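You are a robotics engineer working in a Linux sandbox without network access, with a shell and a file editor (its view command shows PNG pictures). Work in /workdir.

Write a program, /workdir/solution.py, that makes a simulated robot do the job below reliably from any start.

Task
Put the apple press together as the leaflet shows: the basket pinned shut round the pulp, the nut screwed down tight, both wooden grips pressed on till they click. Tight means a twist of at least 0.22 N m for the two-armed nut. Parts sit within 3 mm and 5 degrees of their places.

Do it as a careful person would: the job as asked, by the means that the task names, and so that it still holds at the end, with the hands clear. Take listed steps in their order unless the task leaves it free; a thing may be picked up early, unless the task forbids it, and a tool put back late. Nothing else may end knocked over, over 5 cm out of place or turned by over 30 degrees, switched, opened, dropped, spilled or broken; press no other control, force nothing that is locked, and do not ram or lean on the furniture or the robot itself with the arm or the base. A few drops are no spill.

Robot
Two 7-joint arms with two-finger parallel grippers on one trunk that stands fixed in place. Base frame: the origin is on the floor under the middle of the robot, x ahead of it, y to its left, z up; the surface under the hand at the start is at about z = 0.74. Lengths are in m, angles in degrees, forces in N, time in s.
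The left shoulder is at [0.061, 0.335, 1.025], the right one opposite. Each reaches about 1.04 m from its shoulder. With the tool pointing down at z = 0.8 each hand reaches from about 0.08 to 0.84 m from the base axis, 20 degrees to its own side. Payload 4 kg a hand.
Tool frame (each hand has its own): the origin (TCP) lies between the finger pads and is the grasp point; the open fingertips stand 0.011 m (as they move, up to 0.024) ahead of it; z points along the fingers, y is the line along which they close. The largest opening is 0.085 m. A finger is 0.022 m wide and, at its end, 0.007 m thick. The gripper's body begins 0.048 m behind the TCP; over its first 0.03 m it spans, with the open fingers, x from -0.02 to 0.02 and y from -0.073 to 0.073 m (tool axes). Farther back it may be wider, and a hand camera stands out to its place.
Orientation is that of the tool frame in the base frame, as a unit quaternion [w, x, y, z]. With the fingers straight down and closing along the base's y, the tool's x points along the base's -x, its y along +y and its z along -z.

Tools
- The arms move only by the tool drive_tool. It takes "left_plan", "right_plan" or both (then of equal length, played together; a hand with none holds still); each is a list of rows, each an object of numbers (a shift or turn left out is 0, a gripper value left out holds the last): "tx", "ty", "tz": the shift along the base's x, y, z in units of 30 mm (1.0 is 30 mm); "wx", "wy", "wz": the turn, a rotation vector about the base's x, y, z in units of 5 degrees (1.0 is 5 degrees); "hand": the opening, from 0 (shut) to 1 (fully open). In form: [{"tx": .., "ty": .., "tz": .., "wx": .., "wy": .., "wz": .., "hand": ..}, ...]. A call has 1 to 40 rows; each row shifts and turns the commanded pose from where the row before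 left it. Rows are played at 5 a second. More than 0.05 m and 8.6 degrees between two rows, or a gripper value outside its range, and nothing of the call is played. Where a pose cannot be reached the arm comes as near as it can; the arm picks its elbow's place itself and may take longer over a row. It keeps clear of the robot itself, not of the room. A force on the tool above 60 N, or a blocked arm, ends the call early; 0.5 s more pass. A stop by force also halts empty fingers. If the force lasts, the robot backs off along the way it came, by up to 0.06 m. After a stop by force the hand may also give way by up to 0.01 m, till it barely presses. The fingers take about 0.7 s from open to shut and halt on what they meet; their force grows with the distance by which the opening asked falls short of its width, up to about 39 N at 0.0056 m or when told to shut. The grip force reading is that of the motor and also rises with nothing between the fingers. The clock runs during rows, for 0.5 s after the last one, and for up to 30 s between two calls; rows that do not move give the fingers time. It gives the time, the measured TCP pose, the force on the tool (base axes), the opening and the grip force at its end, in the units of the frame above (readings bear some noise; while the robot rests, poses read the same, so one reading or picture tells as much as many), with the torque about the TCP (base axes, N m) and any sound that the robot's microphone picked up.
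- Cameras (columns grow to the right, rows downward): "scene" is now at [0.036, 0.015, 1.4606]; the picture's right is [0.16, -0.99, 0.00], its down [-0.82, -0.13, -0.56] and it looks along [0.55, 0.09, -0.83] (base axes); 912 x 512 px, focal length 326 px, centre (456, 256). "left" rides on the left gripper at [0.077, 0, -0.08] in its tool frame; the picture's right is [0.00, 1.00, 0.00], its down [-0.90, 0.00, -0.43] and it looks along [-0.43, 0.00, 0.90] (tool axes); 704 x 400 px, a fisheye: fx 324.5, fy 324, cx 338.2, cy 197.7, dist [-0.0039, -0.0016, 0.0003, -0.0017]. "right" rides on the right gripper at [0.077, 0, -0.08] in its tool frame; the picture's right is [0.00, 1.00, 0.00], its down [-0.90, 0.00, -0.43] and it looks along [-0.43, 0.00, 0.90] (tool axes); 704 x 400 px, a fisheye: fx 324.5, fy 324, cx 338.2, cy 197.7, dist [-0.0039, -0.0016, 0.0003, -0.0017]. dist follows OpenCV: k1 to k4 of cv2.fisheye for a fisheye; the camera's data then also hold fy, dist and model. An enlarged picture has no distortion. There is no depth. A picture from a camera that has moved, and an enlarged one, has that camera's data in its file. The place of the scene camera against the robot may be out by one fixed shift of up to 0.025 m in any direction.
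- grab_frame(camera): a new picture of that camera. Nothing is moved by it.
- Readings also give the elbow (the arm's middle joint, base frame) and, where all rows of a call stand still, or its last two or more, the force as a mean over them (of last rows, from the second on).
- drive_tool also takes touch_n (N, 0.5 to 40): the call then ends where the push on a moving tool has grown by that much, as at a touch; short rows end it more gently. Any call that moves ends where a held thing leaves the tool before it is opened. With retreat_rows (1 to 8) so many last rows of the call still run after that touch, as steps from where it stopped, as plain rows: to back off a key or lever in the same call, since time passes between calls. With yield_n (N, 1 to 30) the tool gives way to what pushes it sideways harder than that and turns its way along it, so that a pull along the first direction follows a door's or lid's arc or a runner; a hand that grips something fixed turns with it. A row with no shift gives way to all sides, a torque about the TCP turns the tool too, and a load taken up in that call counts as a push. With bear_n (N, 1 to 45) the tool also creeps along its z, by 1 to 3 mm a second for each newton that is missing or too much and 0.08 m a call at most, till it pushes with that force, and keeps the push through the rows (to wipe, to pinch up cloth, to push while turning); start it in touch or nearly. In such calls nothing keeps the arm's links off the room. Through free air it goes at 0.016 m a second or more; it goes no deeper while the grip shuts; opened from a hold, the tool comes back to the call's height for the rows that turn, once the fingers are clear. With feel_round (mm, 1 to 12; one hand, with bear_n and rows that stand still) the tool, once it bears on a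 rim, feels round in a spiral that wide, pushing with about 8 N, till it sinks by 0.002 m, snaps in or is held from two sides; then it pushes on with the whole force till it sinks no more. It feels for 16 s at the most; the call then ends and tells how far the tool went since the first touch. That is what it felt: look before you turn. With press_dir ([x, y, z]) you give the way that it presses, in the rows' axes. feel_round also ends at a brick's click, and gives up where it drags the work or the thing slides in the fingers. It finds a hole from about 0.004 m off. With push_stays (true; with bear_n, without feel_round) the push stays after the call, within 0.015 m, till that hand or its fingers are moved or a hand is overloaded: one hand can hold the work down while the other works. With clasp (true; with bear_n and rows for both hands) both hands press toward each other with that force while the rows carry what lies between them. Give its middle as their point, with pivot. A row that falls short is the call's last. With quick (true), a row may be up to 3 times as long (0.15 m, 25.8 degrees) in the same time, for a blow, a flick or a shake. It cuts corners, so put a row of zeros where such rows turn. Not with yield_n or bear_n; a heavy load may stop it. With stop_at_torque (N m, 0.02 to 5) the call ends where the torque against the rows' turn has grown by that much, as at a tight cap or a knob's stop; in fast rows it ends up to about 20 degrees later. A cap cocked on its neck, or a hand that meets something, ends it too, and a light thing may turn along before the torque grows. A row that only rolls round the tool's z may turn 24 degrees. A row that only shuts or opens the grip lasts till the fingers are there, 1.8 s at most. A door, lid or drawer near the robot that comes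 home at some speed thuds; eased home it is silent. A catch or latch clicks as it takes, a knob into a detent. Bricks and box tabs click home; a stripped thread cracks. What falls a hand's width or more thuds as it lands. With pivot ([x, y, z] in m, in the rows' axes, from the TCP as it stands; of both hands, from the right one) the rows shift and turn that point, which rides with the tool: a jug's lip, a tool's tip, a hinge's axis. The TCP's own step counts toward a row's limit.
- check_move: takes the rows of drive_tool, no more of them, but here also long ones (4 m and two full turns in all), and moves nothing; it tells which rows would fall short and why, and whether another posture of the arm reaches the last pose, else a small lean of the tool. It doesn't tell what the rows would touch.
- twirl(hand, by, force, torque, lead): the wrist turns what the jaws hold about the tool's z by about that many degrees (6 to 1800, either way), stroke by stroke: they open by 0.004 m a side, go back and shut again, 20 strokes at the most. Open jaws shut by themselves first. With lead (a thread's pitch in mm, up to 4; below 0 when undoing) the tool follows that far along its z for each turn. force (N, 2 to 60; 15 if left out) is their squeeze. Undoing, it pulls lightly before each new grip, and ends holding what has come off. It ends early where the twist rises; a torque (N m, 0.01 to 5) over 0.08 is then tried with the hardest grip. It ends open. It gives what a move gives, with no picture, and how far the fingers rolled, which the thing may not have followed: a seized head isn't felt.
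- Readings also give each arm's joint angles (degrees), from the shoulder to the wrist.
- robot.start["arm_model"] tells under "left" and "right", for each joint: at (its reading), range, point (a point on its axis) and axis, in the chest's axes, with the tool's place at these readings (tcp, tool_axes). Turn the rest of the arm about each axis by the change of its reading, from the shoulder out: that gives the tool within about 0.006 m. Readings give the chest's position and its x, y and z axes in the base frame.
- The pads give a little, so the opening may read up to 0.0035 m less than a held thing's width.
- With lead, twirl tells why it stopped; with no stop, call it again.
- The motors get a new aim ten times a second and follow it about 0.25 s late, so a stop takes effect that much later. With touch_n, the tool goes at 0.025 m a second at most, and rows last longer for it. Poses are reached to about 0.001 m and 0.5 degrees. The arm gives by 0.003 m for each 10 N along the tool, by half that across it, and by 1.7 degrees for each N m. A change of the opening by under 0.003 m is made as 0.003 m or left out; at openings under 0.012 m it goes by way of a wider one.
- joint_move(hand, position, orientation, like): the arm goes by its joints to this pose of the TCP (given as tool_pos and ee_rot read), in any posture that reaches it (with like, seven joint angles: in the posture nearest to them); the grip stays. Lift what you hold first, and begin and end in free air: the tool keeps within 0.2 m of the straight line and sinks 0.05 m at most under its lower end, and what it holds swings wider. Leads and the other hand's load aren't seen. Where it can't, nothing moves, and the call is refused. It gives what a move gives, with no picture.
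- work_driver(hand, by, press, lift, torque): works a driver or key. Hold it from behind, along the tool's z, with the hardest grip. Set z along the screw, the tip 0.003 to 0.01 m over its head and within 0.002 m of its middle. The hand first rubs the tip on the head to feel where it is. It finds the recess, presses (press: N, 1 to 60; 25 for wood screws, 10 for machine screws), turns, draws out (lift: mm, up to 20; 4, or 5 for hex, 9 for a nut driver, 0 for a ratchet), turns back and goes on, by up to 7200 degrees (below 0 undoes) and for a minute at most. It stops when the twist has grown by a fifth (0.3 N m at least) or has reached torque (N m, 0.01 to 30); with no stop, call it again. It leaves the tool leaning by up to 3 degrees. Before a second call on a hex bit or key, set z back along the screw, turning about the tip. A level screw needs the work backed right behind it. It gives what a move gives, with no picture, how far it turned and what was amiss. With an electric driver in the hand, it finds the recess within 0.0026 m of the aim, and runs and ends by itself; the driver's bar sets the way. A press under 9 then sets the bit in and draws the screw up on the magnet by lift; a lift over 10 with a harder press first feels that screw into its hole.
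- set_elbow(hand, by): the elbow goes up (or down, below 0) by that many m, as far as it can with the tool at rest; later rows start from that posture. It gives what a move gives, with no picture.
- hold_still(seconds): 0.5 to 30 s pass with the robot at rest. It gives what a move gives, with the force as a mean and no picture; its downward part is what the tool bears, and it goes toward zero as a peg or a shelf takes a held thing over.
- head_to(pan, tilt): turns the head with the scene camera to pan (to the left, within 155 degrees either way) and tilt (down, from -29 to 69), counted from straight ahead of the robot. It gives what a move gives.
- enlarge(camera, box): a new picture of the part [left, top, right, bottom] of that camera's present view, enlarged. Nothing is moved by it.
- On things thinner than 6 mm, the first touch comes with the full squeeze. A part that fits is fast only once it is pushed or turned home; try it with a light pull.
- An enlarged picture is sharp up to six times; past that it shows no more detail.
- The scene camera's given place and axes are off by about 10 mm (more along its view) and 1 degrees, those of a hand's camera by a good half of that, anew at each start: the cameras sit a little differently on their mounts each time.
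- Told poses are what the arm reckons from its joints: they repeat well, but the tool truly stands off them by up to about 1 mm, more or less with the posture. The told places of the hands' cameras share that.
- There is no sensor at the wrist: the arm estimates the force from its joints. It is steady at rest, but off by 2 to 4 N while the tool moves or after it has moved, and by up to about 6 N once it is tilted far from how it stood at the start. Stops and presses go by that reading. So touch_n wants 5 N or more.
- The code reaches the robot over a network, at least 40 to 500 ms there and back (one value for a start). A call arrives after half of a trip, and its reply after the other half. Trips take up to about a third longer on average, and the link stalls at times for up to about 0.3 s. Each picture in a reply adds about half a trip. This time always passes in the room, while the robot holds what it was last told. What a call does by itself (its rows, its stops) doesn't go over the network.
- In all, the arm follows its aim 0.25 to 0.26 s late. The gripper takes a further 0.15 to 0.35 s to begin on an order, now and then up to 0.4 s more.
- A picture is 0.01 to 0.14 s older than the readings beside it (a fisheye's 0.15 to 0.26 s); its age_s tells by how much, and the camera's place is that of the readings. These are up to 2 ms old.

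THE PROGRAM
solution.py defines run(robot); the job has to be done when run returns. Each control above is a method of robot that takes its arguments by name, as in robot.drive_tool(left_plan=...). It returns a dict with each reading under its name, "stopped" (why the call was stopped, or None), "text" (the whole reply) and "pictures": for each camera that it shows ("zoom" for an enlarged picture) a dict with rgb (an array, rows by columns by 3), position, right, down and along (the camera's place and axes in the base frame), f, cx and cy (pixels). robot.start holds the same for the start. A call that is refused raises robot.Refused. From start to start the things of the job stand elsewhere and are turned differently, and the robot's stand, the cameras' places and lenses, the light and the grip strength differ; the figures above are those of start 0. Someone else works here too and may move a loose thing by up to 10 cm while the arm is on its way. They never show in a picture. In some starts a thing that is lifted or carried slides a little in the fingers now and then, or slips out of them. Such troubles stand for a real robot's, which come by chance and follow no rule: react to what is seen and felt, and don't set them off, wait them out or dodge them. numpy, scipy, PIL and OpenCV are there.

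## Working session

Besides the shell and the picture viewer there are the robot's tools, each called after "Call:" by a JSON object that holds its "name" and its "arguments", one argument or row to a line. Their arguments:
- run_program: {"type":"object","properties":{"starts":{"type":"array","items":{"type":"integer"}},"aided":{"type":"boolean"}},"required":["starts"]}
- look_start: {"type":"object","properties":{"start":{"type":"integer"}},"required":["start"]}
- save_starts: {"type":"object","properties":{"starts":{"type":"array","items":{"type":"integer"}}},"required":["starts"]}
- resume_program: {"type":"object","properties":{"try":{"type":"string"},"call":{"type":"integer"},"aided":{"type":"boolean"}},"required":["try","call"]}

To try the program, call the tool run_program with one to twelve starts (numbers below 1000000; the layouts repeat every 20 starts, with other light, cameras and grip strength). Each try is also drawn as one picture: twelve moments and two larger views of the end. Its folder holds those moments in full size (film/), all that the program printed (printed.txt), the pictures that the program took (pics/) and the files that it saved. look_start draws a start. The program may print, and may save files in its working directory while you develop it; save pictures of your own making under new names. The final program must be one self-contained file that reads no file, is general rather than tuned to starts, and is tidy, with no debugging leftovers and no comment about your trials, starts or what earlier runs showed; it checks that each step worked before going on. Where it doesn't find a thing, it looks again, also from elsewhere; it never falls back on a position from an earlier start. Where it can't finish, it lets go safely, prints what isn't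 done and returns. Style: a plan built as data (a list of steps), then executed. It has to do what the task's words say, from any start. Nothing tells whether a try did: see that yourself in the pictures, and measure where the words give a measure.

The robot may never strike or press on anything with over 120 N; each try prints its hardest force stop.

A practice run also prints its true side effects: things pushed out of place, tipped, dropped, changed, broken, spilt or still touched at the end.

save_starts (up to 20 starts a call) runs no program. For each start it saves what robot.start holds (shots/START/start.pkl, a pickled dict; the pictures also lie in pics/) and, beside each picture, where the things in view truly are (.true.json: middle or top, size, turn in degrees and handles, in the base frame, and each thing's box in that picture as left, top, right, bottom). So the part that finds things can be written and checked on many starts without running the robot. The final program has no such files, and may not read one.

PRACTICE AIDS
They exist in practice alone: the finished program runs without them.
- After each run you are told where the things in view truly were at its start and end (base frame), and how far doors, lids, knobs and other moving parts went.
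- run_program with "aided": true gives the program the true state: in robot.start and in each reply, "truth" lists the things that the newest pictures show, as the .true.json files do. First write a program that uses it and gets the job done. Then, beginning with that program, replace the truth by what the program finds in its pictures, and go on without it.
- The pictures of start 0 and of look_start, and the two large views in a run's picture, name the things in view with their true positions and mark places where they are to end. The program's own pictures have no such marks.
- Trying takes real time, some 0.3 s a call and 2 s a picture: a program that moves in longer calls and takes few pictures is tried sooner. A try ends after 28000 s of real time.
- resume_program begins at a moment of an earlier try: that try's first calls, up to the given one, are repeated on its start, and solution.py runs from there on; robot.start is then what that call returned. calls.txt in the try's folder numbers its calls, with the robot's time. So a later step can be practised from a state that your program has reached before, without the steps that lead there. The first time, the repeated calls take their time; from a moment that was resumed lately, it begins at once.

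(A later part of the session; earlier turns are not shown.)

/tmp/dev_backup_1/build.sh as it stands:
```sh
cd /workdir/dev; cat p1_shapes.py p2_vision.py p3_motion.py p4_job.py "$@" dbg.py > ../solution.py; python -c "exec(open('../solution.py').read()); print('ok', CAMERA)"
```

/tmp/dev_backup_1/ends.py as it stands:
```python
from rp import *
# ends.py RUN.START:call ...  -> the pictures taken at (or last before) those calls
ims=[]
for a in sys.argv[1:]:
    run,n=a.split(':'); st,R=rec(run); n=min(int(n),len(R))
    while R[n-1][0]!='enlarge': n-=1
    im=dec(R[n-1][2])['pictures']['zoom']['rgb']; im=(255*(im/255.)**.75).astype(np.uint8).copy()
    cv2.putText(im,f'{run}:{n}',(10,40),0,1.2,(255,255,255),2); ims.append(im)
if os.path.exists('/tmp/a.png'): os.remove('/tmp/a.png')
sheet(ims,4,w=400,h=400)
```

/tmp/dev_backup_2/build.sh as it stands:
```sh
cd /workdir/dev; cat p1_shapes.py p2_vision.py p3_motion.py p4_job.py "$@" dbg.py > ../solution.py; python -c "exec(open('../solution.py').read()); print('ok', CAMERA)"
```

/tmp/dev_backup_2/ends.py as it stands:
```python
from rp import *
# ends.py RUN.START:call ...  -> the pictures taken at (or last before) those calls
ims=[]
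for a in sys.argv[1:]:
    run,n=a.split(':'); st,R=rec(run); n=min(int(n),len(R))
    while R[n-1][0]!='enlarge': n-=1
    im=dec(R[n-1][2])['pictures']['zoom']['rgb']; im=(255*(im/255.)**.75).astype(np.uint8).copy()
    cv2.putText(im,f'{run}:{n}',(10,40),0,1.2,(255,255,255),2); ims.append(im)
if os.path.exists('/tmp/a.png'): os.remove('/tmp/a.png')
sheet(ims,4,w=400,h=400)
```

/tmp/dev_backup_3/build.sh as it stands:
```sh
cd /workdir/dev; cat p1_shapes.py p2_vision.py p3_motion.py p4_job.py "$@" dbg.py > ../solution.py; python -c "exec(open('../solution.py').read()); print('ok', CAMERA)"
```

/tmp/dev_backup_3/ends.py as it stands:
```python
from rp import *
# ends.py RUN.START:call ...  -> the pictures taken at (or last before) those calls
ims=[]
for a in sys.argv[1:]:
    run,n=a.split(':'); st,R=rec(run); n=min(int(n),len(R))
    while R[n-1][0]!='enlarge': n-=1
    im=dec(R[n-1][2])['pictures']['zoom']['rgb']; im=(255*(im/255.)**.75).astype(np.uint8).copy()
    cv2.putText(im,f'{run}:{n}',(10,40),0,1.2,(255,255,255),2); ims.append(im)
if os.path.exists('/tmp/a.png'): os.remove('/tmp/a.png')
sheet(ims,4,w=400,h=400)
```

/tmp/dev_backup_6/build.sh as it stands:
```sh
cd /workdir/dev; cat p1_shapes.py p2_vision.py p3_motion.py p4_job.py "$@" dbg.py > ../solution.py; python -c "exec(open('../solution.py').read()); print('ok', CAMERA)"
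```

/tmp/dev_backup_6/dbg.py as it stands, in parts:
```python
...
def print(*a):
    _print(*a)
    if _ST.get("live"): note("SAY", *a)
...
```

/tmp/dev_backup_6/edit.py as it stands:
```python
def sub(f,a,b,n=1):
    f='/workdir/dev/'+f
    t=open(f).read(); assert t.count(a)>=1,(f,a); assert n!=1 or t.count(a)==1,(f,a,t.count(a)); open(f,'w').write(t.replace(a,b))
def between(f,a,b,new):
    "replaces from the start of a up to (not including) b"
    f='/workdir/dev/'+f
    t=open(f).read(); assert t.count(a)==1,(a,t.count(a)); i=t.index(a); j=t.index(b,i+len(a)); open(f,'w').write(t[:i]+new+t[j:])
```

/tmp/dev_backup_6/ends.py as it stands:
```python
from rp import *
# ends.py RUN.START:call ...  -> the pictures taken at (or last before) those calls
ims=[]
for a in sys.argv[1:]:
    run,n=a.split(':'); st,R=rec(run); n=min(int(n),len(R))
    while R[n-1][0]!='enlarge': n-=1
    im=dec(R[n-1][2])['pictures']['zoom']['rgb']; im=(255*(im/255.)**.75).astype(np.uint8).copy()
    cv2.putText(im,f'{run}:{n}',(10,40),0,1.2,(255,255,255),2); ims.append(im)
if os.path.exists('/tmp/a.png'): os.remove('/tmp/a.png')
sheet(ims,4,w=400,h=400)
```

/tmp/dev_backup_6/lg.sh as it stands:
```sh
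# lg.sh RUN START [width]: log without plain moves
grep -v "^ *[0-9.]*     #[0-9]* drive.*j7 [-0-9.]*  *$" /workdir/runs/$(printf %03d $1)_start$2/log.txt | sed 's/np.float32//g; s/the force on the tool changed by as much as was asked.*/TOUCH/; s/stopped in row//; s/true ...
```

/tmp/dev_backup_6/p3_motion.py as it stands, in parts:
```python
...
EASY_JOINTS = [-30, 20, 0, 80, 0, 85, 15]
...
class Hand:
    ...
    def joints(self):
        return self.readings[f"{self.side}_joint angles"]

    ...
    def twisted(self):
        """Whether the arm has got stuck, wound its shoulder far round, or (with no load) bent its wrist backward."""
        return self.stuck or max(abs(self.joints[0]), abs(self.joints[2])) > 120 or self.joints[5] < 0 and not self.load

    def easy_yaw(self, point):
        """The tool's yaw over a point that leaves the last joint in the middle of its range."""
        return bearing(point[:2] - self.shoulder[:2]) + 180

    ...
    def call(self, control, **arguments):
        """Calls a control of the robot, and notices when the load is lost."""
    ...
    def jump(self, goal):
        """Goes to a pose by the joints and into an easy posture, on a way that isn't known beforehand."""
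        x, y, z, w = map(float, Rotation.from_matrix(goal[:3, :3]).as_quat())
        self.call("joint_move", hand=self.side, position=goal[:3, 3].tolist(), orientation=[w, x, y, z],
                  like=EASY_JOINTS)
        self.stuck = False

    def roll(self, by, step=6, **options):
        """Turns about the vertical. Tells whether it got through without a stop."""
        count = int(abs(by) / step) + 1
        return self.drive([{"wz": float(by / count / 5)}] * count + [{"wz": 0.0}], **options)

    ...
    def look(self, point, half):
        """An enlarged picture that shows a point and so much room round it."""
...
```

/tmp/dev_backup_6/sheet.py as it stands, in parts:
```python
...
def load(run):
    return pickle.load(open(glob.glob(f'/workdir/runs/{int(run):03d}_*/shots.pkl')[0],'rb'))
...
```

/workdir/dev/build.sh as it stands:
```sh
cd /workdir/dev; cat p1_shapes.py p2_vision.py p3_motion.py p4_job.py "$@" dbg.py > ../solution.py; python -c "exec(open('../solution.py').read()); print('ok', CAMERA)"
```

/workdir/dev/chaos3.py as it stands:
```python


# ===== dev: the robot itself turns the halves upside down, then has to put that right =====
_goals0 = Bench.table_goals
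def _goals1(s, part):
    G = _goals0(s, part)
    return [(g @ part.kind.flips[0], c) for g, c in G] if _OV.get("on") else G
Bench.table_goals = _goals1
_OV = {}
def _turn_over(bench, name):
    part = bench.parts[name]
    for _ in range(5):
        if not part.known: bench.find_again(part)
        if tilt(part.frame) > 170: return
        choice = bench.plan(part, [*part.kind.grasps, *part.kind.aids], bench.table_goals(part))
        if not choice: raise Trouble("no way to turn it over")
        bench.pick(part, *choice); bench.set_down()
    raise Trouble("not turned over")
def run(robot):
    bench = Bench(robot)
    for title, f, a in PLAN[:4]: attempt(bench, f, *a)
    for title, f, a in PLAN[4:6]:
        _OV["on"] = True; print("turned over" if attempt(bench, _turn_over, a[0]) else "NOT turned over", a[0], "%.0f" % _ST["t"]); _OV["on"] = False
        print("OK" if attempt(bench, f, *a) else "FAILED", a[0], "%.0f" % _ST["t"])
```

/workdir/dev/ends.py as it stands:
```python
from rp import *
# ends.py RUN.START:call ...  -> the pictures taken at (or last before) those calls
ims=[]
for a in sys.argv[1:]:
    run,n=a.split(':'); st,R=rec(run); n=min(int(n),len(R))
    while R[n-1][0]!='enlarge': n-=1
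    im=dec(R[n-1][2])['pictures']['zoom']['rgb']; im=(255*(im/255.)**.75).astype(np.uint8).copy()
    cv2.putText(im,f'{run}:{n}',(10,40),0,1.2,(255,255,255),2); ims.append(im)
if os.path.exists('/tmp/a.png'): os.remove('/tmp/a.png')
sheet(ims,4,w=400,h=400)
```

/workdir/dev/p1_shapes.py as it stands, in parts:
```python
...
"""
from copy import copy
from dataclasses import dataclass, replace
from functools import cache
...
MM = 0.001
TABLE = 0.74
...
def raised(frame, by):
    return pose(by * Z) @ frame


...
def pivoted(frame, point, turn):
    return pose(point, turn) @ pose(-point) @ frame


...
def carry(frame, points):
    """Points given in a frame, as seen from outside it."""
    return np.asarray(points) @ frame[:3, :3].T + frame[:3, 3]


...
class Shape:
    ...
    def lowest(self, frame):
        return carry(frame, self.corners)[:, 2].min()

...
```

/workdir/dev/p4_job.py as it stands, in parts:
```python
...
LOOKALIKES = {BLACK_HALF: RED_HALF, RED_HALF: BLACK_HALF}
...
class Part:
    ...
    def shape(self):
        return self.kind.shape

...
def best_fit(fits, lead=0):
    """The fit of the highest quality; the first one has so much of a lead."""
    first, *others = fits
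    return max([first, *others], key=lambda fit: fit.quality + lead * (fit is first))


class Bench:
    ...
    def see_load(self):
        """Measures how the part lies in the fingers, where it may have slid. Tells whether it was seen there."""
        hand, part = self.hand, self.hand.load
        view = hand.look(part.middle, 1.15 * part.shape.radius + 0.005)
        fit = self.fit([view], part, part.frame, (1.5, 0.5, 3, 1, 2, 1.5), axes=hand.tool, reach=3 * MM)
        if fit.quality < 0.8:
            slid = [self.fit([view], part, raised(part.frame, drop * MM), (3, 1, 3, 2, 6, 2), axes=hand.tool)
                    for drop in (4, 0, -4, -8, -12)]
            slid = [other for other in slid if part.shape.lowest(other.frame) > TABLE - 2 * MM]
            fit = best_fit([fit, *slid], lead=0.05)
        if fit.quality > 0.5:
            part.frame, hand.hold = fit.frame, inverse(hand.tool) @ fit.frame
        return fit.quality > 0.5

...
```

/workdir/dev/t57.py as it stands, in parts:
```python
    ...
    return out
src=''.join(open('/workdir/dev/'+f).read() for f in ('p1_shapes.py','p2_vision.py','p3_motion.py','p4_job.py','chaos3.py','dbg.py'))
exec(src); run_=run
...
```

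```bash
cd /workdir/dev; cat > t58.py <<'E'
import glob,pickle,os,numpy as np
tot=0;hit=[]
for d in sorted(glob.glob('/workdir/runs/02[567]*/rec.pkl')+glob.glob('/workdir/runs/032*/rec.pkl')):
    st,R=pickle.load(open(d,'rb')); a=b=0
    for n,k,r in R:
        for h in ('left','right'):
            if h+'_plan' in k and len(k[h+'_plan'])>4:
                j=r[h+'_joint angles']; m=max(abs(j[0]),abs(j[2])); tot+=1
                a+=m>120; b+=(95<m<=120 and j[1]<0)
    if a or b: hit.append((d[14:25],a,b))
print(tot,hit)
E
timeout 400 python t58.py
python - <<'E'
from edit import *
between('p3_motion.py','''        """Whether the arm has got stuck, wound''','''    def easy_yaw''','''        """Whether the arm has got stuck or, with no load, has wound its shoulder round or bent its wrist backward."""
        wound = max(abs(self.joints[0]), abs(self.joints[2])) > (95 if self.joints[1] < 0 else 120)
        return self.stuck or not self.load and (wound or self.joints[5] < 0)

''')
between('p3_motion.py','''        """Goes to a pose by the joints and''','''    def roll''','''        """Goes to a pose by the joints and into an easy posture, if the robot finds a way there."""
        x, y, z, w = map(float, Rotation.from_matrix(goal[:3, :3]).as_quat())
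        self.stuck = False
        with suppress(Trouble):
            self.call("joint_move", hand=self.side, position=goal[:3, 3].tolist(), orientation=[w, x, y, z],
                      like=EASY_JOINTS)

''')
sub('p1_shapes.py','from copy import copy\n','from contextlib import suppress\nfrom copy import copy\n')
between('p4_job.py','''        """Measures how the part lies in the fingers''','''        if fit.quality > 0.5:
            part.frame, hand.hold''','''        """Measures how the part lies in the fingers, where it may have slid or turned. Tells whether it was seen."""
        hand, part = self.hand, self.hand.load
        view = hand.look(part.middle, 1.15 * part.shape.radius + 0.005)
        fit = self.fit([view], part, part.frame, (1.5, 0.5, 3, 1, 2, 1.5), axes=hand.tool, reach=3 * MM)
        if fit.quality < 0.8:
            starts = [raised(part.frame, drop * MM) for drop in (4, 0, -4, -8, -12)]
            starts += [pivoted(part.frame, carry(hand.tool, 0.015 * Z), turn * part.frame[:3, 2])
                       for turn in (-8, -4, 4, 8) if part.shape in LOOKALIKES]
            others = [self.fit([view], part, start, (3, 1, 3, 2, 6, 2), axes=hand.tool) for start in starts]
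            others = [other for other in others if part.shape.lowest(other.frame) > TABLE - 2 * MM]
            fit = best_fit([fit, *others], lead=0.05)
''')
E
cat /tmp/o44.txt | grep -v "Setback\|turned\|^OK\|FAILED" | cut -c1-200; sh lg.sh 39 45 200 | grep -v "fit #" | awk '$1>640 && $1<1130' | grep -v evidence | cut -c1-210
```

```text
7409 [('025_start50', 1, 0), ('026_start38', 2, 0), ('026_start56', 1, 2), ('026_start58', 2, 0), ('027_start58', 2, 0), ('027_start61', 1, 0), ('027_start62', 1, 0), ('027_start78', 2, 0), ('032_start70', 2, 0), ('032_start72', 2, 0), ('032_start98', 2, 0)]
 658.4   > inspect black-eyed half True [605.49 330.12 782.35] tilt 180 cpu 7.3
 658.4   > plan black-eyed half None cpu 0.0
 658.4   > plan black-eyed half ('left', 'pitch 135', 'wrist 75', 'strain 0.08') cpu 0.8
 680.4     #188 drive l [555.8 359.3 827.5] yaw -104.0 lean 44.5 F [1.2, -0.2, -0.7] w 0.0293 j7 -144.7 {'touch_n': 6} 
 682.2   > see_load True [25.03 56.02 -4.26] cpu 1.1
 695.2     #193 drive l [548.3 351.7 772.4] yaw -56.3 lean 46.8 F [-0.8, 4.1, 2.4] w 0.009 j7 -104.6 {'touch_n': 6} [" 11 (left hand): TOUCH
 696.8       TRUTH basket half with black eyes [615. 340. 775.] tilt 82 yaw 31.0 foot 0.734
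 698.5       TRUTH basket half with black eyes [612. 343. 776.] tilt 86 yaw 31.0 foot 0.737
 705.0       TRUTH basket half with black eyes [607. 351. 775.] tilt 77 yaw 31.0 foot 0.73
 747.6   > inspect black-eyed half True [606.28 351.35 774.91] tilt 77 cpu 13.2
 747.6   > plan black-eyed half None cpu 0.0
 747.6   > plan black-eyed half ('left', 'pitch 45', 'wrist -59', 'strain 0.21') cpu 0.5
 776.8     #211 drive l [580.1 284.8 779.4] yaw 116.2 lean 33.4 F [0.4, 0.2, 0.9] w 0.0289 j7 29.4 {'touch_n': 6} 
 778.6   > see_load False [25.71 56.22 87.99] cpu 1.2
 784.5 SAY Setback: the fingers missed the black-eyed half.
 784.5 STEP set_on ('black-eyed half',) 5 call 215
 831.7   > inspect black-eyed half True [603.57 353.14 774.89] tilt 77 cpu 12.8
 831.7   > plan black-eyed half None cpu 0.0
 831.7   > plan black-eyed half ('left', 'pitch 45', 'wrist -59', 'strain 0.18') cpu 0.5
 858.9     #231 drive l [576.3 285.2 779.8] yaw 115.7 lean 33.1 F [0.5, -2.2, 0.6] w 0.0293 j7 41.0 {'touch_n': 6} 
 860.7   > see_load True [25.48 56.95 87.39] cpu 1.3
 872.8     #236 drive l [580.1 319.6 833.6] yaw 122.1 lean 45.5 F [-2.0, 2.1, 4.4] w 0.0082 j7 87.9 {'touch_n': 6} [" 8 (left hand): TOUCH
 874.2       TRUTH basket half with black eyes [615. 359. 783.] tilt 0 yaw 46.0 foot 0.74
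 915.5   > inspect black-eyed half True [614.35 359.93 782.54] tilt 0 cpu 14.4
 915.5   > plan black-eyed half ('left', 'pitch 25', 'wrist 42', 'strain 0.12') cpu 0.1
 942.3     #252 drive l [586.6 376.4 830.3] yaw -133.6 lean 24.7 F [1.6, 0.8, -0.7] w 0.0293 j7 -66.6 {'touch_n': 6} 
 944.2   > see_load True [58.58  6.59 91.52] cpu 0.4
 954.7   > see_load False [58.58  6.59 91.52] cpu 1.4
 954.7 SAY Setback: the black-eyed half has shifted in the fingers.
 954.7 SAY FAILED black-eyed half 955
 973.4     #260 drive l [598.4 296.2 881.9] yaw 137.8 lean 91.6 F [2.1, 0.2, -2.2] w 0.007 j7 -84.4 {'touch_n': 6} 
 975.9     #261 drive l [599.  297.1 868.5] yaw 137.8 lean 91.1 F [2.7, 1.4, -2.0] w 0.007 j7 -85.3 {'touch_n': 6} [" 7 (left hand): TOUCH
 977.4       TRUTH basket half with black eyes [592. 349. 777.] tilt 89 yaw -22.0 foot 0.731
 979.3       TRUTH iron press pan [492.  57. 830.] tilt 0 yaw -80.0 foot 0.74
 979.3       TRUTH basket half with black eyes [601. 344. 775.] tilt 90 yaw -23.0 foot 0.724
 979.3 STEP _turn_over ('red-eyed half',) 0 call 263
 979.3   > plan red-eyed half ('left', 'pitch 45', 'wrist -76', 'strain 0.40') cpu 1.7
 997.6     #268 drive l [342.4 318.6 827. ] yaw 101.0 lean 44.9 F [-0.6, 3.1, 3.5] w 0.0296 j7 -40.9 {'touch_n': 6} 
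 999.3   > see_load True [56.31 27.75 89.95] cpu 1.4
1011.6       TRUTH basket half with black eyes [644. 315. 776.] tilt 90 yaw -40.0 foot 0.733
1014.8       TRUTH basket half with black eyes [647. 312. 775.] tilt 90 yaw -42.0 foot 0.723
1014.8     #273 drive l [668.6 387.5 803.4] yaw -143.1 lean 64.9 F [-2.8, 7.1, 6.1] w 0.0097 j7 -168.4 {'touch_n': 6} 
1016.8       TRUTH basket half with red eyes [616. 367. 775.] tilt 87 yaw 146.0 foot 0.737
1040.6     #277 joint l [ 419.5  600.2 1120.3] yaw -150.1 lean 0.3 F [0.5, 1.3, 2.3] w 0.0218 j7 9.2 {'position': [0.42, 0.6, 1.12], 'orientation': [1.5848095757158828e-17, 0.9659258262890682, 0.25881
1087.5   > inspect red-eyed half True [614.89 366.56 775.95] tilt 88 cpu 12.2
1087.5   > plan red-eyed half ('left', 'pitch 135', 'wrist 49', 'strain 0.03') cpu 0.5
1113.2       TRUTH basket half with black eyes [652. 308. 775.] tilt 90 yaw -49.0 foot 0.723
1113.2     #294 drive l [542.5 362.8 766.9] yaw -128.0 lean 48.2 F [1.7, -0.9, 0.3] w 0.0289 j7 -113.7 {'touch_n': 6} 
1114.8   > see_load False [ 22.33 -57.21  -2.55] cpu 1.3
1120.6 SAY Setback: the fingers missed the red-eyed half.
1120.6 STEP _turn_over ('red-eyed half',) 1 call 298
```

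```bash
cd /workdir/dev; awk '$1>940 && $1<980' ../runs/039_start45/log.txt | cut -c1-230; timeout 200 python ends.py 39.45:254 39.45:257 39.45:258 39.45:267
```

```text
 942.3     #252 drive l [586.6 376.4 830.3] yaw -133.6 lean 24.7 F [1.6, 0.8, -0.7] w 0.0293 j7 -66.6 {'touch_n': 6} 
 944.2     #253 drive l [586.8 376.3 830.6] yaw -133.6 lean 24.7 F [1.1, 0.6, -0.4] w 0.0097 j7 -66.6  
 944.2   fit #254 BLACK_HALF q 0.95 [635.2 339.2 740.4] yaw 135.7 tilt 1.3 d [ 0.2 -0.8  0.5] | true-err [ 1.4 -0.   0.4] yaw 0.7 truetilt 1
 944.2   > see_load True [58.58  6.59 91.52] cpu 0.4
 947.5     #255 drive l [587.1 376.6 845.7] yaw -133.6 lean 24.8 F [0.0, 1.5, 0.7] w 0.0074 j7 -65.8  
 954.7     #256 drive l [580.1  96.2 939.1] yaw 94.7 lean 24.8 F [0.8, 2.0, 3.2] w 0.007 j7 59.0  
 954.7   fit #257 PAN q 0.70 [521.3  85.3 740. ] yaw -175.9 tilt 0.0 d [0.4 0.  0. ] | true-err [ 0.2 -0.6  0. ] yaw 0.1 truetilt 0
 954.7   fit #258 BLACK_HALF q 0.44 [522.8  83.9 846.1] yaw 4.6 tilt 1.1 d [ 0.8 -0.6 -1.6] | true-err [-0.2 -9.6 18.1] yaw 7.6 truetilt 4
 954.7   fit #258 BLACK_HALF q 0.46 [523.5  82.5 849.2] yaw 3.7 tilt 2.3 d [ 1.4 -2.  -2.5] | true-err [  0.4 -11.   21.2] yaw 6.7 truetilt 4
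 954.7   fit #258 BLACK_HALF q 0.41 [523.1  86.5 845.2] yaw 3.7 tilt 3.1 d [ 1.   2.  -2.5] | true-err [ 0.  -7.  17.2] yaw 6.7 truetilt 4
 954.7   fit #258 BLACK_HALF q 0.48 [523.5  85.4 841.9] yaw 2.7 tilt 2.1 d [ 1.4  0.8 -1.8] | true-err [ 0.5 -8.1 13.9] yaw 5.7 truetilt 4
 954.7   fit #258 BLACK_HALF q 0.44 [522.7  84.1 838.8] yaw 2.6 tilt 0.5 d [ 0.6 -0.5 -0.9] | true-err [-0.4 -9.4 10.8] yaw 5.6 truetilt 4
 954.7   fit #258 BLACK_HALF q 0.36 [521.4  86.6 835.7] yaw 4.1 tilt 2.7 d [-0.7  2.1 -0. ] | true-err [-1.6 -6.8  7.7] yaw 7.1 truetilt 4
 954.7   > see_load False [58.58  6.59 91.52] cpu 1.4
 954.7 SAY Setback: the black-eyed half has shifted in the fingers.
 954.7 SAY FAILED black-eyed half 955
 964.5     #259 drive l [ 597.7  295.9 1001.7] yaw 138.1 lean 91.7 F [1.5, 0.5, -2.6] w 0.007 j7 -72.2  
 973.4     #260 drive l [598.4 296.2 881.9] yaw 137.8 lean 91.6 F [2.1, 0.2, -2.2] w 0.007 j7 -84.4 {'touch_n': 6} 
 975.9     #261 drive l [599.  297.1 868.5] yaw 137.8 lean 91.1 F [2.7, 1.4, -2.0] w 0.007 j7 -85.3 {'touch_n': 6} ["stopped in row 7 (left hand): the force on the tool changed by as much as was asked; the commanded pose now lies 
 977.4       TRUTH basket half with black eyes [592. 349. 777.] tilt 89 yaw -22.0 foot 0.731
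 977.4     #262 drive l [598.9 297.  869.4] yaw 138.0 lean 91.5 F [2.5, 2.5, -0.2] w 0.0195 j7 -85.4  
 979.3       TRUTH iron press pan [492.  57. 830.] tilt 0 yaw -80.0 foot 0.74
 979.3       TRUTH basket half with black eyes [601. 344. 775.] tilt 90 yaw -23.0 foot 0.724
 979.3     #263 drive l [572.8 271.2 871.1] yaw 138.7 lean 91.0 F [5.2, 8.1, 7.0] w 0.0195 j7 -85.1  
 979.3 STEP _turn_over ('red-eyed half',) 0 call 263
 979.3   > plan red-eyed half ('left', 'pitch 45', 'wrist -76', 'strain 0.40') cpu 1.7
```

View /tmp/a.png

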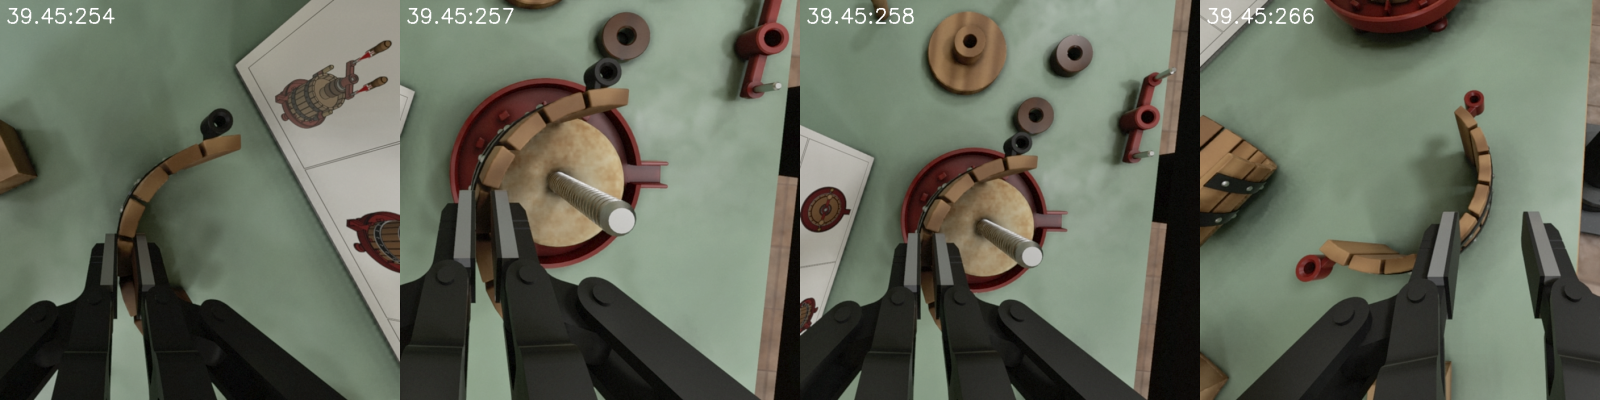

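```bash
cd /workdir/dev; sed -i 's/_OV\["on"\] = True; print/attempt(bench, lambda bench: None); _OV["on"] = True; print/' chaos3.py; sed -i 's/^        print("OK" if attempt(bench, f, \*a) else "FAILED", a\[0\], "%.0f" % _ST\["t"\])/        done = attempt(bench, f, *a); print("OK" if done else "FAILED", a[0], "%.0f" % _ST["t"])\n        if not done: break/' chaos3.py; tail -8 chaos3.py; sh build.sh chaos3.py | head -1
```

```text
    raise Trouble("not turned over")
def run(robot):
    bench = Bench(robot)
    for title, f, a in PLAN[:4]: attempt(bench, f, *a)
    for title, f, a in PLAN[4:6]:
        attempt(bench, lambda bench: None); _OV["on"] = True; print("turned over" if attempt(bench, _turn_over, a[0]) else "NOT turned over", a[0], "%.0f" % _ST["t"]); _OV["on"] = False
        done = attempt(bench, f, *a); print("OK" if done else "FAILED", a[0], "%.0f" % _ST["t"])
        if not done: break
ok [[ 0.   -0.9  -0.43  0.08]
```

Call:
{"name": "run_program", "arguments": {
  "starts": [40,41,42,44,45,47,49,51],
  "aided": true
}}

```text
start 40: the program ran to its end; ended at 902 s after 298 calls; force stops 0; side effects: none; picture: runs/040_start40/film.png
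truly, at the start (base frame, m): iron press pan middle [0.515, 0.115, 0.83], turned -103.0 degrees; basket half with black eyes middle [0.586, 0.346, 0.783], turned -56.0 degrees; basket half with red eyes middle [0.391, 0.338, 0.783], turned 71.0 degrees; pressing disc middle [0.608, -0.074, 0.756], turned -81.0 degrees; thick steel washer middle [0.383, -0.198, 0.744], turned -112.0 degrees; brass-headed pin middle [0.452, 0.5, 0.771], turned -84.0 degrees; dark spacer block middle [0.406, -0.069, 0.747], turned -63.0 degrees; brass-headed pin middle [0.598, 0.518, 0.771], turned -84.0 degrees; dark spacer block middle [0.491, -0.094, 0.747], turned -72.0 degrees; two-armed nut middle [0.326, -0.141, 0.76], turned -93.0 degrees; wooden grip middle [0.477, -0.251, 0.761], turned -78.0 degrees; wooden grip middle [0.674, -0.283, 0.761], turned -125.0 degrees; leaflet middle [0.798, 0.113, 0.873], turned -95.0 degrees; pin holder middle [0.452, 0.5, 0.758], turned -84.0 degrees; pin holder middle [0.598, 0.518, 0.758], turned -84.0 degrees
truly, at the end (base frame, m): iron press pan middle [0.515, 0.115, 0.83], turned -103.0 degrees; basket half with black eyes middle [0.556, 0.105, 0.813], turned -103.0 degrees; basket half with red eyes middle [0.5, 0.119, 0.813], turned 77.0 degrees; pressing disc middle [0.608, -0.074, 0.756], turned -81.0 degrees; thick steel washer middle [0.383, -0.198, 0.744], turned -112.0 degrees; brass-headed pin middle [0.452, 0.5, 0.771], turned -84.0 degrees; dark spacer block middle [0.406, -0.069, 0.747], turned -63.0 degrees; brass-headed pin middle [0.598, 0.518, 0.771], turned -84.0 degrees; dark spacer block middle [0.491, -0.094, 0.747], turned -72.0 degrees; two-armed nut middle [0.326, -0.141, 0.76], turned -93.0 degrees;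 wooden grip middle [0.477, -0.251, 0.761], turned -78.0 degrees; wooden grip middle [0.674, -0.283, 0.761], turned -125.0 degrees; leaflet middle [0.798, 0.113, 0.873], turned -95.0 degrees
turned over black-eyed half 280
OK black-eyed half 523
turned over red-eyed half 675
OK red-eyed half 902

start 41: the program ran to its end; ended at 1248 s after 406 calls; force stops 0; side effects: none; picture: runs/040_start41/film.png
truly, at the start (base frame, m): iron press pan middle [0.433, 0.087, 0.83], turned -92.0 degrees; basket half with black eyes middle [0.586, 0.322, 0.783], turned -106.0 degrees; basket half with red eyes middle [0.359, 0.367, 0.783], turned 106.0 degrees; pressing disc middle [0.591, -0.087, 0.756], turned -90.0 degrees; thick steel washer middle [0.411, -0.263, 0.744], turned -121.0 degrees; brass-headed pin middle [0.47, 0.403, 0.771], turned -105.0 degrees; dark spacer block middle [0.454, -0.056, 0.747], turned -81.0 degrees; brass-headed pin middle [0.445, 0.514, 0.771], turned -105.0 degrees; dark spacer block middle [0.396, -0.136, 0.747], turned -78.0 degrees; two-armed nut middle [0.314, -0.128, 0.76], turned -82.0 degrees; wooden grip middle [0.649, -0.19, 0.761], turned -107.0 degrees; wooden grip middle [0.476, -0.255, 0.761], turned -65.0 degrees; pin holder middle [0.47, 0.403, 0.758], turned -105.0 degrees; pin holder middle [0.445, 0.514, 0.758], turned -105.0 degrees; leaflet middle [0.811, 0.093, 0.873], turned -76.0 degrees
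truly, at the end (base frame, m): iron press pan middle [0.433, 0.087, 0.83], turned -92.0 degrees; basket half with black eyes middle [0.475, 0.085, 0.813], turned -92.0 degrees; basket half with red eyes middle [0.418, 0.087, 0.813], turned 88.0 degrees; pressing disc middle [0.591, -0.087, 0.756], turned -90.0 degrees; thick steel washer middle [0.411, -0.263, 0.744], turned -121.0 degrees; brass-headed pin middle [0.47, 0.403, 0.771], turned -105.0 degrees; dark spacer block middle [0.454, -0.056, 0.747], turned -81.0 degrees; brass-headed pin middle [0.445, 0.514, 0.771], turned -105.0 degrees; dark spacer block middle [0.396, -0.136, 0.747], turned -78.0 degrees; two-armed nut middle [0.314, -0.128, 0.76], turned -82.0 degrees; wooden grip middle [0.649, -0.19, 0.761], turned -107.0 degrees; wooden grip middle [0.476, -0.255, 0.761], turned -65.0 degrees; pin holder middle [0.47, 0.403, 0.758], turned -105.0 degrees; leaflet middle [0.811, 0.093, 0.873], turned -76.0 degrees
turned over black-eyed half 493
Setback: the fingers missed the black-eyed half.
Setback: the fingers missed the black-eyed half.
Setback: the fingers missed the black-eyed half.
OK black-eyed half 916
turned over red-eyed half 1061
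OK red-eyed half 1248

start 42: the program ran to its end; ended at 917 s after 277 calls; force stops 0; side effects: none; picture: runs/040_start42/film.png
truly, at the start (base frame, m): iron press pan middle [0.419, 0.096, 0.83], turned -65.0 degrees; basket half with black eyes middle [0.553, 0.342, 0.783], turned -84.0 degrees; basket half with red eyes middle [0.44, 0.334, 0.783], turned 87.0 degrees; pressing disc middle [0.547, -0.102, 0.756], turned -87.0 degrees; thick steel washer middle [0.396, -0.259, 0.744], turned -102.0 degrees; brass-headed pin middle [0.455, 0.513, 0.771], turned -96.0 degrees; dark spacer block middle [0.45, -0.07, 0.747], turned -90.0 degrees; brass-headed pin middle [0.675, 0.402, 0.771], turned -99.0 degrees; dark spacer block middle [0.449, -0.168, 0.747], turned -97.0 degrees; two-armed nut middle [0.369, -0.123, 0.76], turned -110.0 degrees; wooden grip middle [0.622, -0.225, 0.761], turned -78.0 degrees; wooden grip middle [0.667, -0.278, 0.761], turned -53.0 degrees; leaflet middle [0.739, 0.125, 0.873], turned -91.0 degrees
truly, at the end (base frame, m): iron press pan middle [0.419, 0.096, 0.83], turned -65.0 degrees; basket half with black eyes middle [0.458, 0.114, 0.813], turned -66.0 degrees; basket half with red eyes middle [0.406, 0.091, 0.813], turned 114.0 degrees; pressing disc middle [0.547, -0.102, 0.756], turned -87.0 degrees; thick steel washer middle [0.396, -0.259, 0.744], turned -102.0 degrees; brass-headed pin middle [0.455, 0.513, 0.771], turned -96.0 degrees; dark spacer block middle [0.45, -0.07, 0.747], turned -90.0 degrees; brass-headed pin middle [0.675, 0.402, 0.771], turned -99.0 degrees; dark spacer block middle [0.449, -0.168, 0.747], turned -97.0 degrees; two-armed nut middle [0.369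, -0.123, 0.76], turned -110.0 degrees; wooden grip middle [0.622, -0.225, 0.761], turned -78.0 degrees; wooden grip middle [0.667, -0.278, 0.761], turned -53.0 degrees; leaflet middle [0.739, 0.125, 0.873], turned -91.0 degrees; pin holder middle [0.675, 0.402, 0.758], turned -99.0 degrees; pin holder middle [0.455, 0.513, 0.758], turned -96.0 degrees
turned over black-eyed half 310
OK black-eyed half 538
turned over red-eyed half 695
OK red-eyed half 916

start 44: the program ran to its end; ended at 1370 s after 417 calls; force stops 0; side effects: none; picture: runs/040_start44/film.png
truly, at the start (base frame, m): iron press pan middle [0.517, 0.098, 0.83], turned -109.0 degrees; basket half with black eyes middle [0.656, 0.327, 0.783], turned -76.0 degrees; basket half with red eyes middle [0.475, 0.347, 0.783], turned 98.0 degrees; pressing disc middle [0.599, -0.111, 0.756], turned -85.0 degrees; thick steel washer middle [0.44, -0.236, 0.744], turned -82.0 degrees; brass-headed pin middle [0.351, 0.441, 0.771], turned -117.0 degrees; dark spacer block middle [0.334, -0.027, 0.747], turned -86.0 degrees; brass-headed pin middle [0.502, 0.508, 0.771], turned -120.0 degrees; dark spacer block middle [0.456, -0.163, 0.747], turned -67.0 degrees; two-armed nut middle [0.369, -0.157, 0.76], turned -109.0 degrees; wooden grip middle [0.533, -0.237, 0.761], turned -101.0 degrees; wooden grip middle [0.537, -0.308, 0.761], turned -97.0 degrees
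truly, at the end (base frame, m): iron press pan middle [0.517, 0.098, 0.83], turned -109.0 degrees; basket half with black eyes middle [0.557, 0.084, 0.813], turned -109.0 degrees; basket half with red eyes middle [0.503, 0.102, 0.813], turned 71.0 degrees; pressing disc middle [0.599, -0.111, 0.756], turned -85.0 degrees; thick steel washer middle [0.44, -0.236, 0.744], turned -82.0 degrees; brass-headed pin middle [0.351, 0.441, 0.771], turned -117.0 degrees; dark spacer block middle [0.334, -0.027, 0.747], turned -86.0 degrees; brass-headed pin middle [0.502, 0.508, 0.771], turned -120.0 degrees; dark spacer block middle [0.456, -0.163, 0.747], turned -67.0 degrees; two-armed nut middle [0.369, -0.157, 0.76], turned -109.0 degrees; wooden grip middle [0.533, -0.237, 0.761], turned -101.0 degrees; wooden grip middle [0.537, -0.308, 0.761], turned -97.0 degrees; leaflet middle [0.828, 0.158, 0.873], turned -90.0 degrees; pin holder middle [0.351, 0.441, 0.758], turned -117.0 degrees
turned over black-eyed half 276
OK black-eyed half 503
Setback: the fingers missed the red-eyed half.
Setback: the fingers missed the red-eyed half.
Setback: the red-eyed half is nowhere to be seen.
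turned over red-eyed half 1176
OK red-eyed half 1370

start 45: the program ran to its end; ended at 1120 s after 315 calls; force stops 0; side effects: none; picture: runs/040_start45/film.png
truly, at the start (base frame, m): iron press pan middle [0.508, 0.085, 0.83], turned -86.0 degrees; basket half with black eyes middle [0.58, 0.302, 0.783], turned -101.0 degrees; basket half with red eyes middle [0.381, 0.331, 0.783], turned 61.0 degrees; pressing disc middle [0.543, -0.143, 0.756], turned -90.0 degrees; thick steel washer middle [0.425, -0.266, 0.744], turned -86.0 degrees; brass-headed pin middle [0.369, 0.473, 0.771], turned -78.0 degrees; dark spacer block middle [0.442, -0.062, 0.747], turned -101.0 degrees; brass-headed pin middle [0.553, 0.504, 0.771], turned -109.0 degrees; dark spacer block middle [0.398, -0.149, 0.747], turned -76.0 degrees; two-armed nut middle [0.302, -0.067, 0.76], turned -99.0 degrees; wooden grip middle [0.667, -0.198, 0.761], turned -85.0 degrees; wooden grip middle [0.476, -0.243, 0.761], turned -122.0 degrees
truly, at the end (base frame, m): iron press pan middle [0.508, 0.085, 0.83], turned -86.0 degrees; basket half with black eyes middle [0.55, 0.088, 0.813], turned -86.0 degrees; basket half with red eyes middle [0.493, 0.084, 0.813], turned 94.0 degrees; pressing disc middle [0.543, -0.143, 0.756], turned -90.0 degrees; thick steel washer middle [0.425, -0.266, 0.744], turned -86.0 degrees; brass-headed pin middle [0.369, 0.473, 0.771], turned -78.0 degrees; dark spacer block middle [0.442, -0.062, 0.747], turned -101.0 degrees; brass-headed pin middle [0.553, 0.504, 0.771], turned -109.0 degrees; dark spacer block middle [0.398, -0.149, 0.747], turned -76.0 degrees; two-armed nut middle [0.302, -0.067, 0.76], turned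 -99.0 degrees; wooden grip middle [0.667, -0.198, 0.761], turned -85.0 degrees; wooden grip middle [0.476, -0.243, 0.761], turned -122.0 degrees; leaflet middle [0.807, 0.191, 0.873], turned -104.0 degrees; pin holder middle [0.369, 0.473, 0.758], turned -78.0 degrees
Setback: the black-eyed half slipped out of the fingers.
turned over black-eyed half 398
OK black-eyed half 635
Setback: the fingers missed the red-eyed half.
turned over red-eyed half 888
OK red-eyed half 1119

start 47: the program ran to its end; ended at 858 s after 287 calls; force stops 0; side effects: none; picture: runs/040_start47/film.png
truly, at the start (base frame, m): iron press pan middle [0.505, 0.102, 0.83], turned -98.0 degrees; basket half with black eyes middle [0.589, 0.314, 0.783], turned -96.0 degrees; basket half with red eyes middle [0.378, 0.33, 0.783], turned 108.0 degrees; pressing disc middle [0.608, -0.125, 0.756], turned -102.0 degrees; thick steel washer middle [0.408, -0.234, 0.744], turned -82.0 degrees; brass-headed pin middle [0.398, 0.481, 0.771], turned -104.0 degrees; dark spacer block middle [0.474, -0.043, 0.747], turned -91.0 degrees; brass-headed pin middle [0.568, 0.529, 0.771], turned -74.0 degrees; dark spacer block middle [0.459, -0.152, 0.747], turned -86.0 degrees; two-armed nut middle [0.341, -0.096, 0.76], turned -87.0 degrees; wooden grip middle [0.485, -0.283, 0.761], turned -79.0 degrees; wooden grip middle [0.627, -0.272, 0.761], turned -128.0 degrees; leaflet middle [0.773, 0.172, 0.873], turned -84.0 degrees
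truly, at the end (base frame, m): iron press pan middle [0.505, 0.102, 0.83], turned -98.0 degrees; basket half with black eyes middle [0.547, 0.096, 0.813], turned -97.0 degrees; basket half with red eyes middle [0.49, 0.103, 0.813], turned 82.0 degrees; pressing disc middle [0.608, -0.125, 0.756], turned -102.0 degrees; thick steel washer middle [0.408, -0.234, 0.744], turned -82.0 degrees; brass-headed pin middle [0.398, 0.481, 0.771], turned -104.0 degrees; dark spacer block middle [0.474, -0.043, 0.747], turned -91.0 degrees; brass-headed pin middle [0.568, 0.53, 0.771], turned -72.0 degrees; dark spacer block middle [0.459, -0.152, 0.747], turned -86.0 degrees; two-armed nut middle [0.341, -0.096, 0.76], turned -87.0 degrees; wooden grip middle [0.485, -0.283, 0.761], turned -79.0 degrees; wooden grip middle [0.627, -0.272, 0.761], turned -128.0 degrees; leaflet middle [0.773, 0.172, 0.873], turned -84.0 degrees; pin holder middle [0.398, 0.481, 0.758], turned -104.0 degrees
turned over black-eyed half 264
OK black-eyed half 466
turned over red-eyed half 609
OK red-eyed half 858

start 49: the program ran to its end; ended at 1448 s after 458 calls; force stops 0; side effects: none; picture: runs/040_start49/film.png
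truly, at the start (base frame, m): iron press pan middle [0.479, 0.092, 0.83], turned -83.0 degrees; basket half with black eyes middle [0.601, 0.352, 0.783], turned -79.0 degrees; basket half with red eyes middle [0.4, 0.339, 0.783], turned 51.0 degrees; pressing disc middle [0.582, -0.123, 0.756], turned -91.0 degrees; thick steel washer middle [0.343, -0.214, 0.744], turned -110.0 degrees; brass-headed pin middle [0.372, 0.516, 0.771], turned -103.0 degrees; dark spacer block middle [0.39, -0.068, 0.747], turned -85.0 degrees; brass-headed pin middle [0.645, 0.509, 0.771], turned -74.0 degrees; dark spacer block middle [0.462, -0.159, 0.747], turned -106.0 degrees; two-armed nut middle [0.3, -0.022, 0.76], turned -97.0 degrees; wooden grip middle [0.551, -0.229, 0.761], turned -121.0 degrees; wooden grip middle [0.548, -0.288, 0.761], turned -88.0 degrees
truly, at the end (base frame, m): iron press pan middle [0.479, 0.092, 0.83], turned -83.0 degrees; basket half with black eyes middle [0.521, 0.098, 0.813], turned -82.0 degrees; basket half with red eyes middle [0.465, 0.089, 0.813], turned 98.0 degrees; pressing disc middle [0.582, -0.123, 0.756], turned -91.0 degrees; thick steel washer middle [0.343, -0.214, 0.744], turned -110.0 degrees; brass-headed pin middle [0.372, 0.516, 0.771], turned -103.0 degrees; dark spacer block middle [0.39, -0.068, 0.747], turned -85.0 degrees; brass-headed pin middle [0.645, 0.509, 0.771], turned -74.0 degrees; dark spacer block middle [0.462, -0.159, 0.747], turned -106.0 degrees; two-armed nut middle [0.3, -0.022, 0.76], turned -97.0 degrees; wooden grip middle [0.551, -0.229, 0.761], turned -121.0 degrees; wooden grip middle [0.548, -0.288, 0.761], turned -88.0 degrees; leaflet middle [0.767, 0.08, 0.873], turned -89.0 degrees
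turned over black-eyed half 277
OK black-eyed half 555
Setback: the red-eyed half slipped out of the fingers.
Setback: the left arm was stopped on its way.
Setback: the red-eyed half slipped out of the fingers.
Setback: the red-eyed half slipped out of the fingers.
turned over red-eyed half 1055
Setback: the fingers missed the red-eyed half.
Setback: the red-eyed half slipped out of the fingers.
OK red-eyed half 1447

start 51: the program ran to its end; ended at 959 s after 293 calls; force stops 0; side effects: none; picture: runs/040_start51/film.png
truly, at the start (base frame, m): iron press pan middle [0.436, 0.118, 0.83], turned -79.0 degrees; basket half with black eyes middle [0.582, 0.336, 0.783], turned -103.0 degrees; basket half with red eyes middle [0.458, 0.346, 0.783], turned 85.0 degrees; pressing disc middle [0.569, -0.135, 0.756], turned -99.0 degrees; thick steel washer middle [0.445, -0.23, 0.744], turned -90.0 degrees; brass-headed pin middle [0.355, 0.468, 0.771], turned -115.0 degrees; dark spacer block middle [0.459, -0.049, 0.747], turned -88.0 degrees; brass-headed pin middle [0.638, 0.489, 0.771], turned -88.0 degrees; dark spacer block middle [0.459, -0.123, 0.747], turned -84.0 degrees; two-armed nut middle [0.36, -0.114, 0.76], turned -90.0 degrees; wooden grip middle [0.676, -0.177, 0.761], turned -129.0 degrees; wooden grip middle [0.59, -0.247, 0.761], turned -94.0 degrees; leaflet middle [0.785, 0.088, 0.873], turned -100.0 degrees; pin holder middle [0.355, 0.468, 0.758], turned -115.0 degrees; pin holder middle [0.638, 0.489, 0.758], turned -88.0 degrees
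truly, at the end (base frame, m): iron press pan middle [0.436, 0.118, 0.83], turned -79.0 degrees; basket half with black eyes middle [0.476, 0.126, 0.813], turned -79.0 degrees; basket half with red eyes middle [0.421, 0.115, 0.813], turned 101.0 degrees; pressing disc middle [0.569, -0.135, 0.756], turned -99.0 degrees; thick steel washer middle [0.445, -0.23, 0.744], turned -90.0 degrees; brass-headed pin middle [0.355, 0.468, 0.771], turned -115.0 degrees; dark spacer block middle [0.459, -0.049, 0.747], turned -88.0 degrees; brass-headed pin middle [0.638, 0.489, 0.771], turned -88.0 degrees; dark spacer block middle [0.459, -0.123, 0.747], turned -84.0 degrees; two-armed nut middle [0.36, -0.114, 0.76], turned -90.0 degrees; wooden grip middle [0.676, -0.177, 0.761], turned -129.0 degrees; wooden grip middle [0.59, -0.247, 0.761], turned -94.0 degrees; leaflet middle [0.785, 0.088, 0.873], turned -100.0 degrees; pin holder middle [0.355, 0.468, 0.758], turned -115.0 degrees
turned over black-eyed half 326
OK black-eyed half 550
turned over red-eyed half 706
OK red-eyed half 958
```

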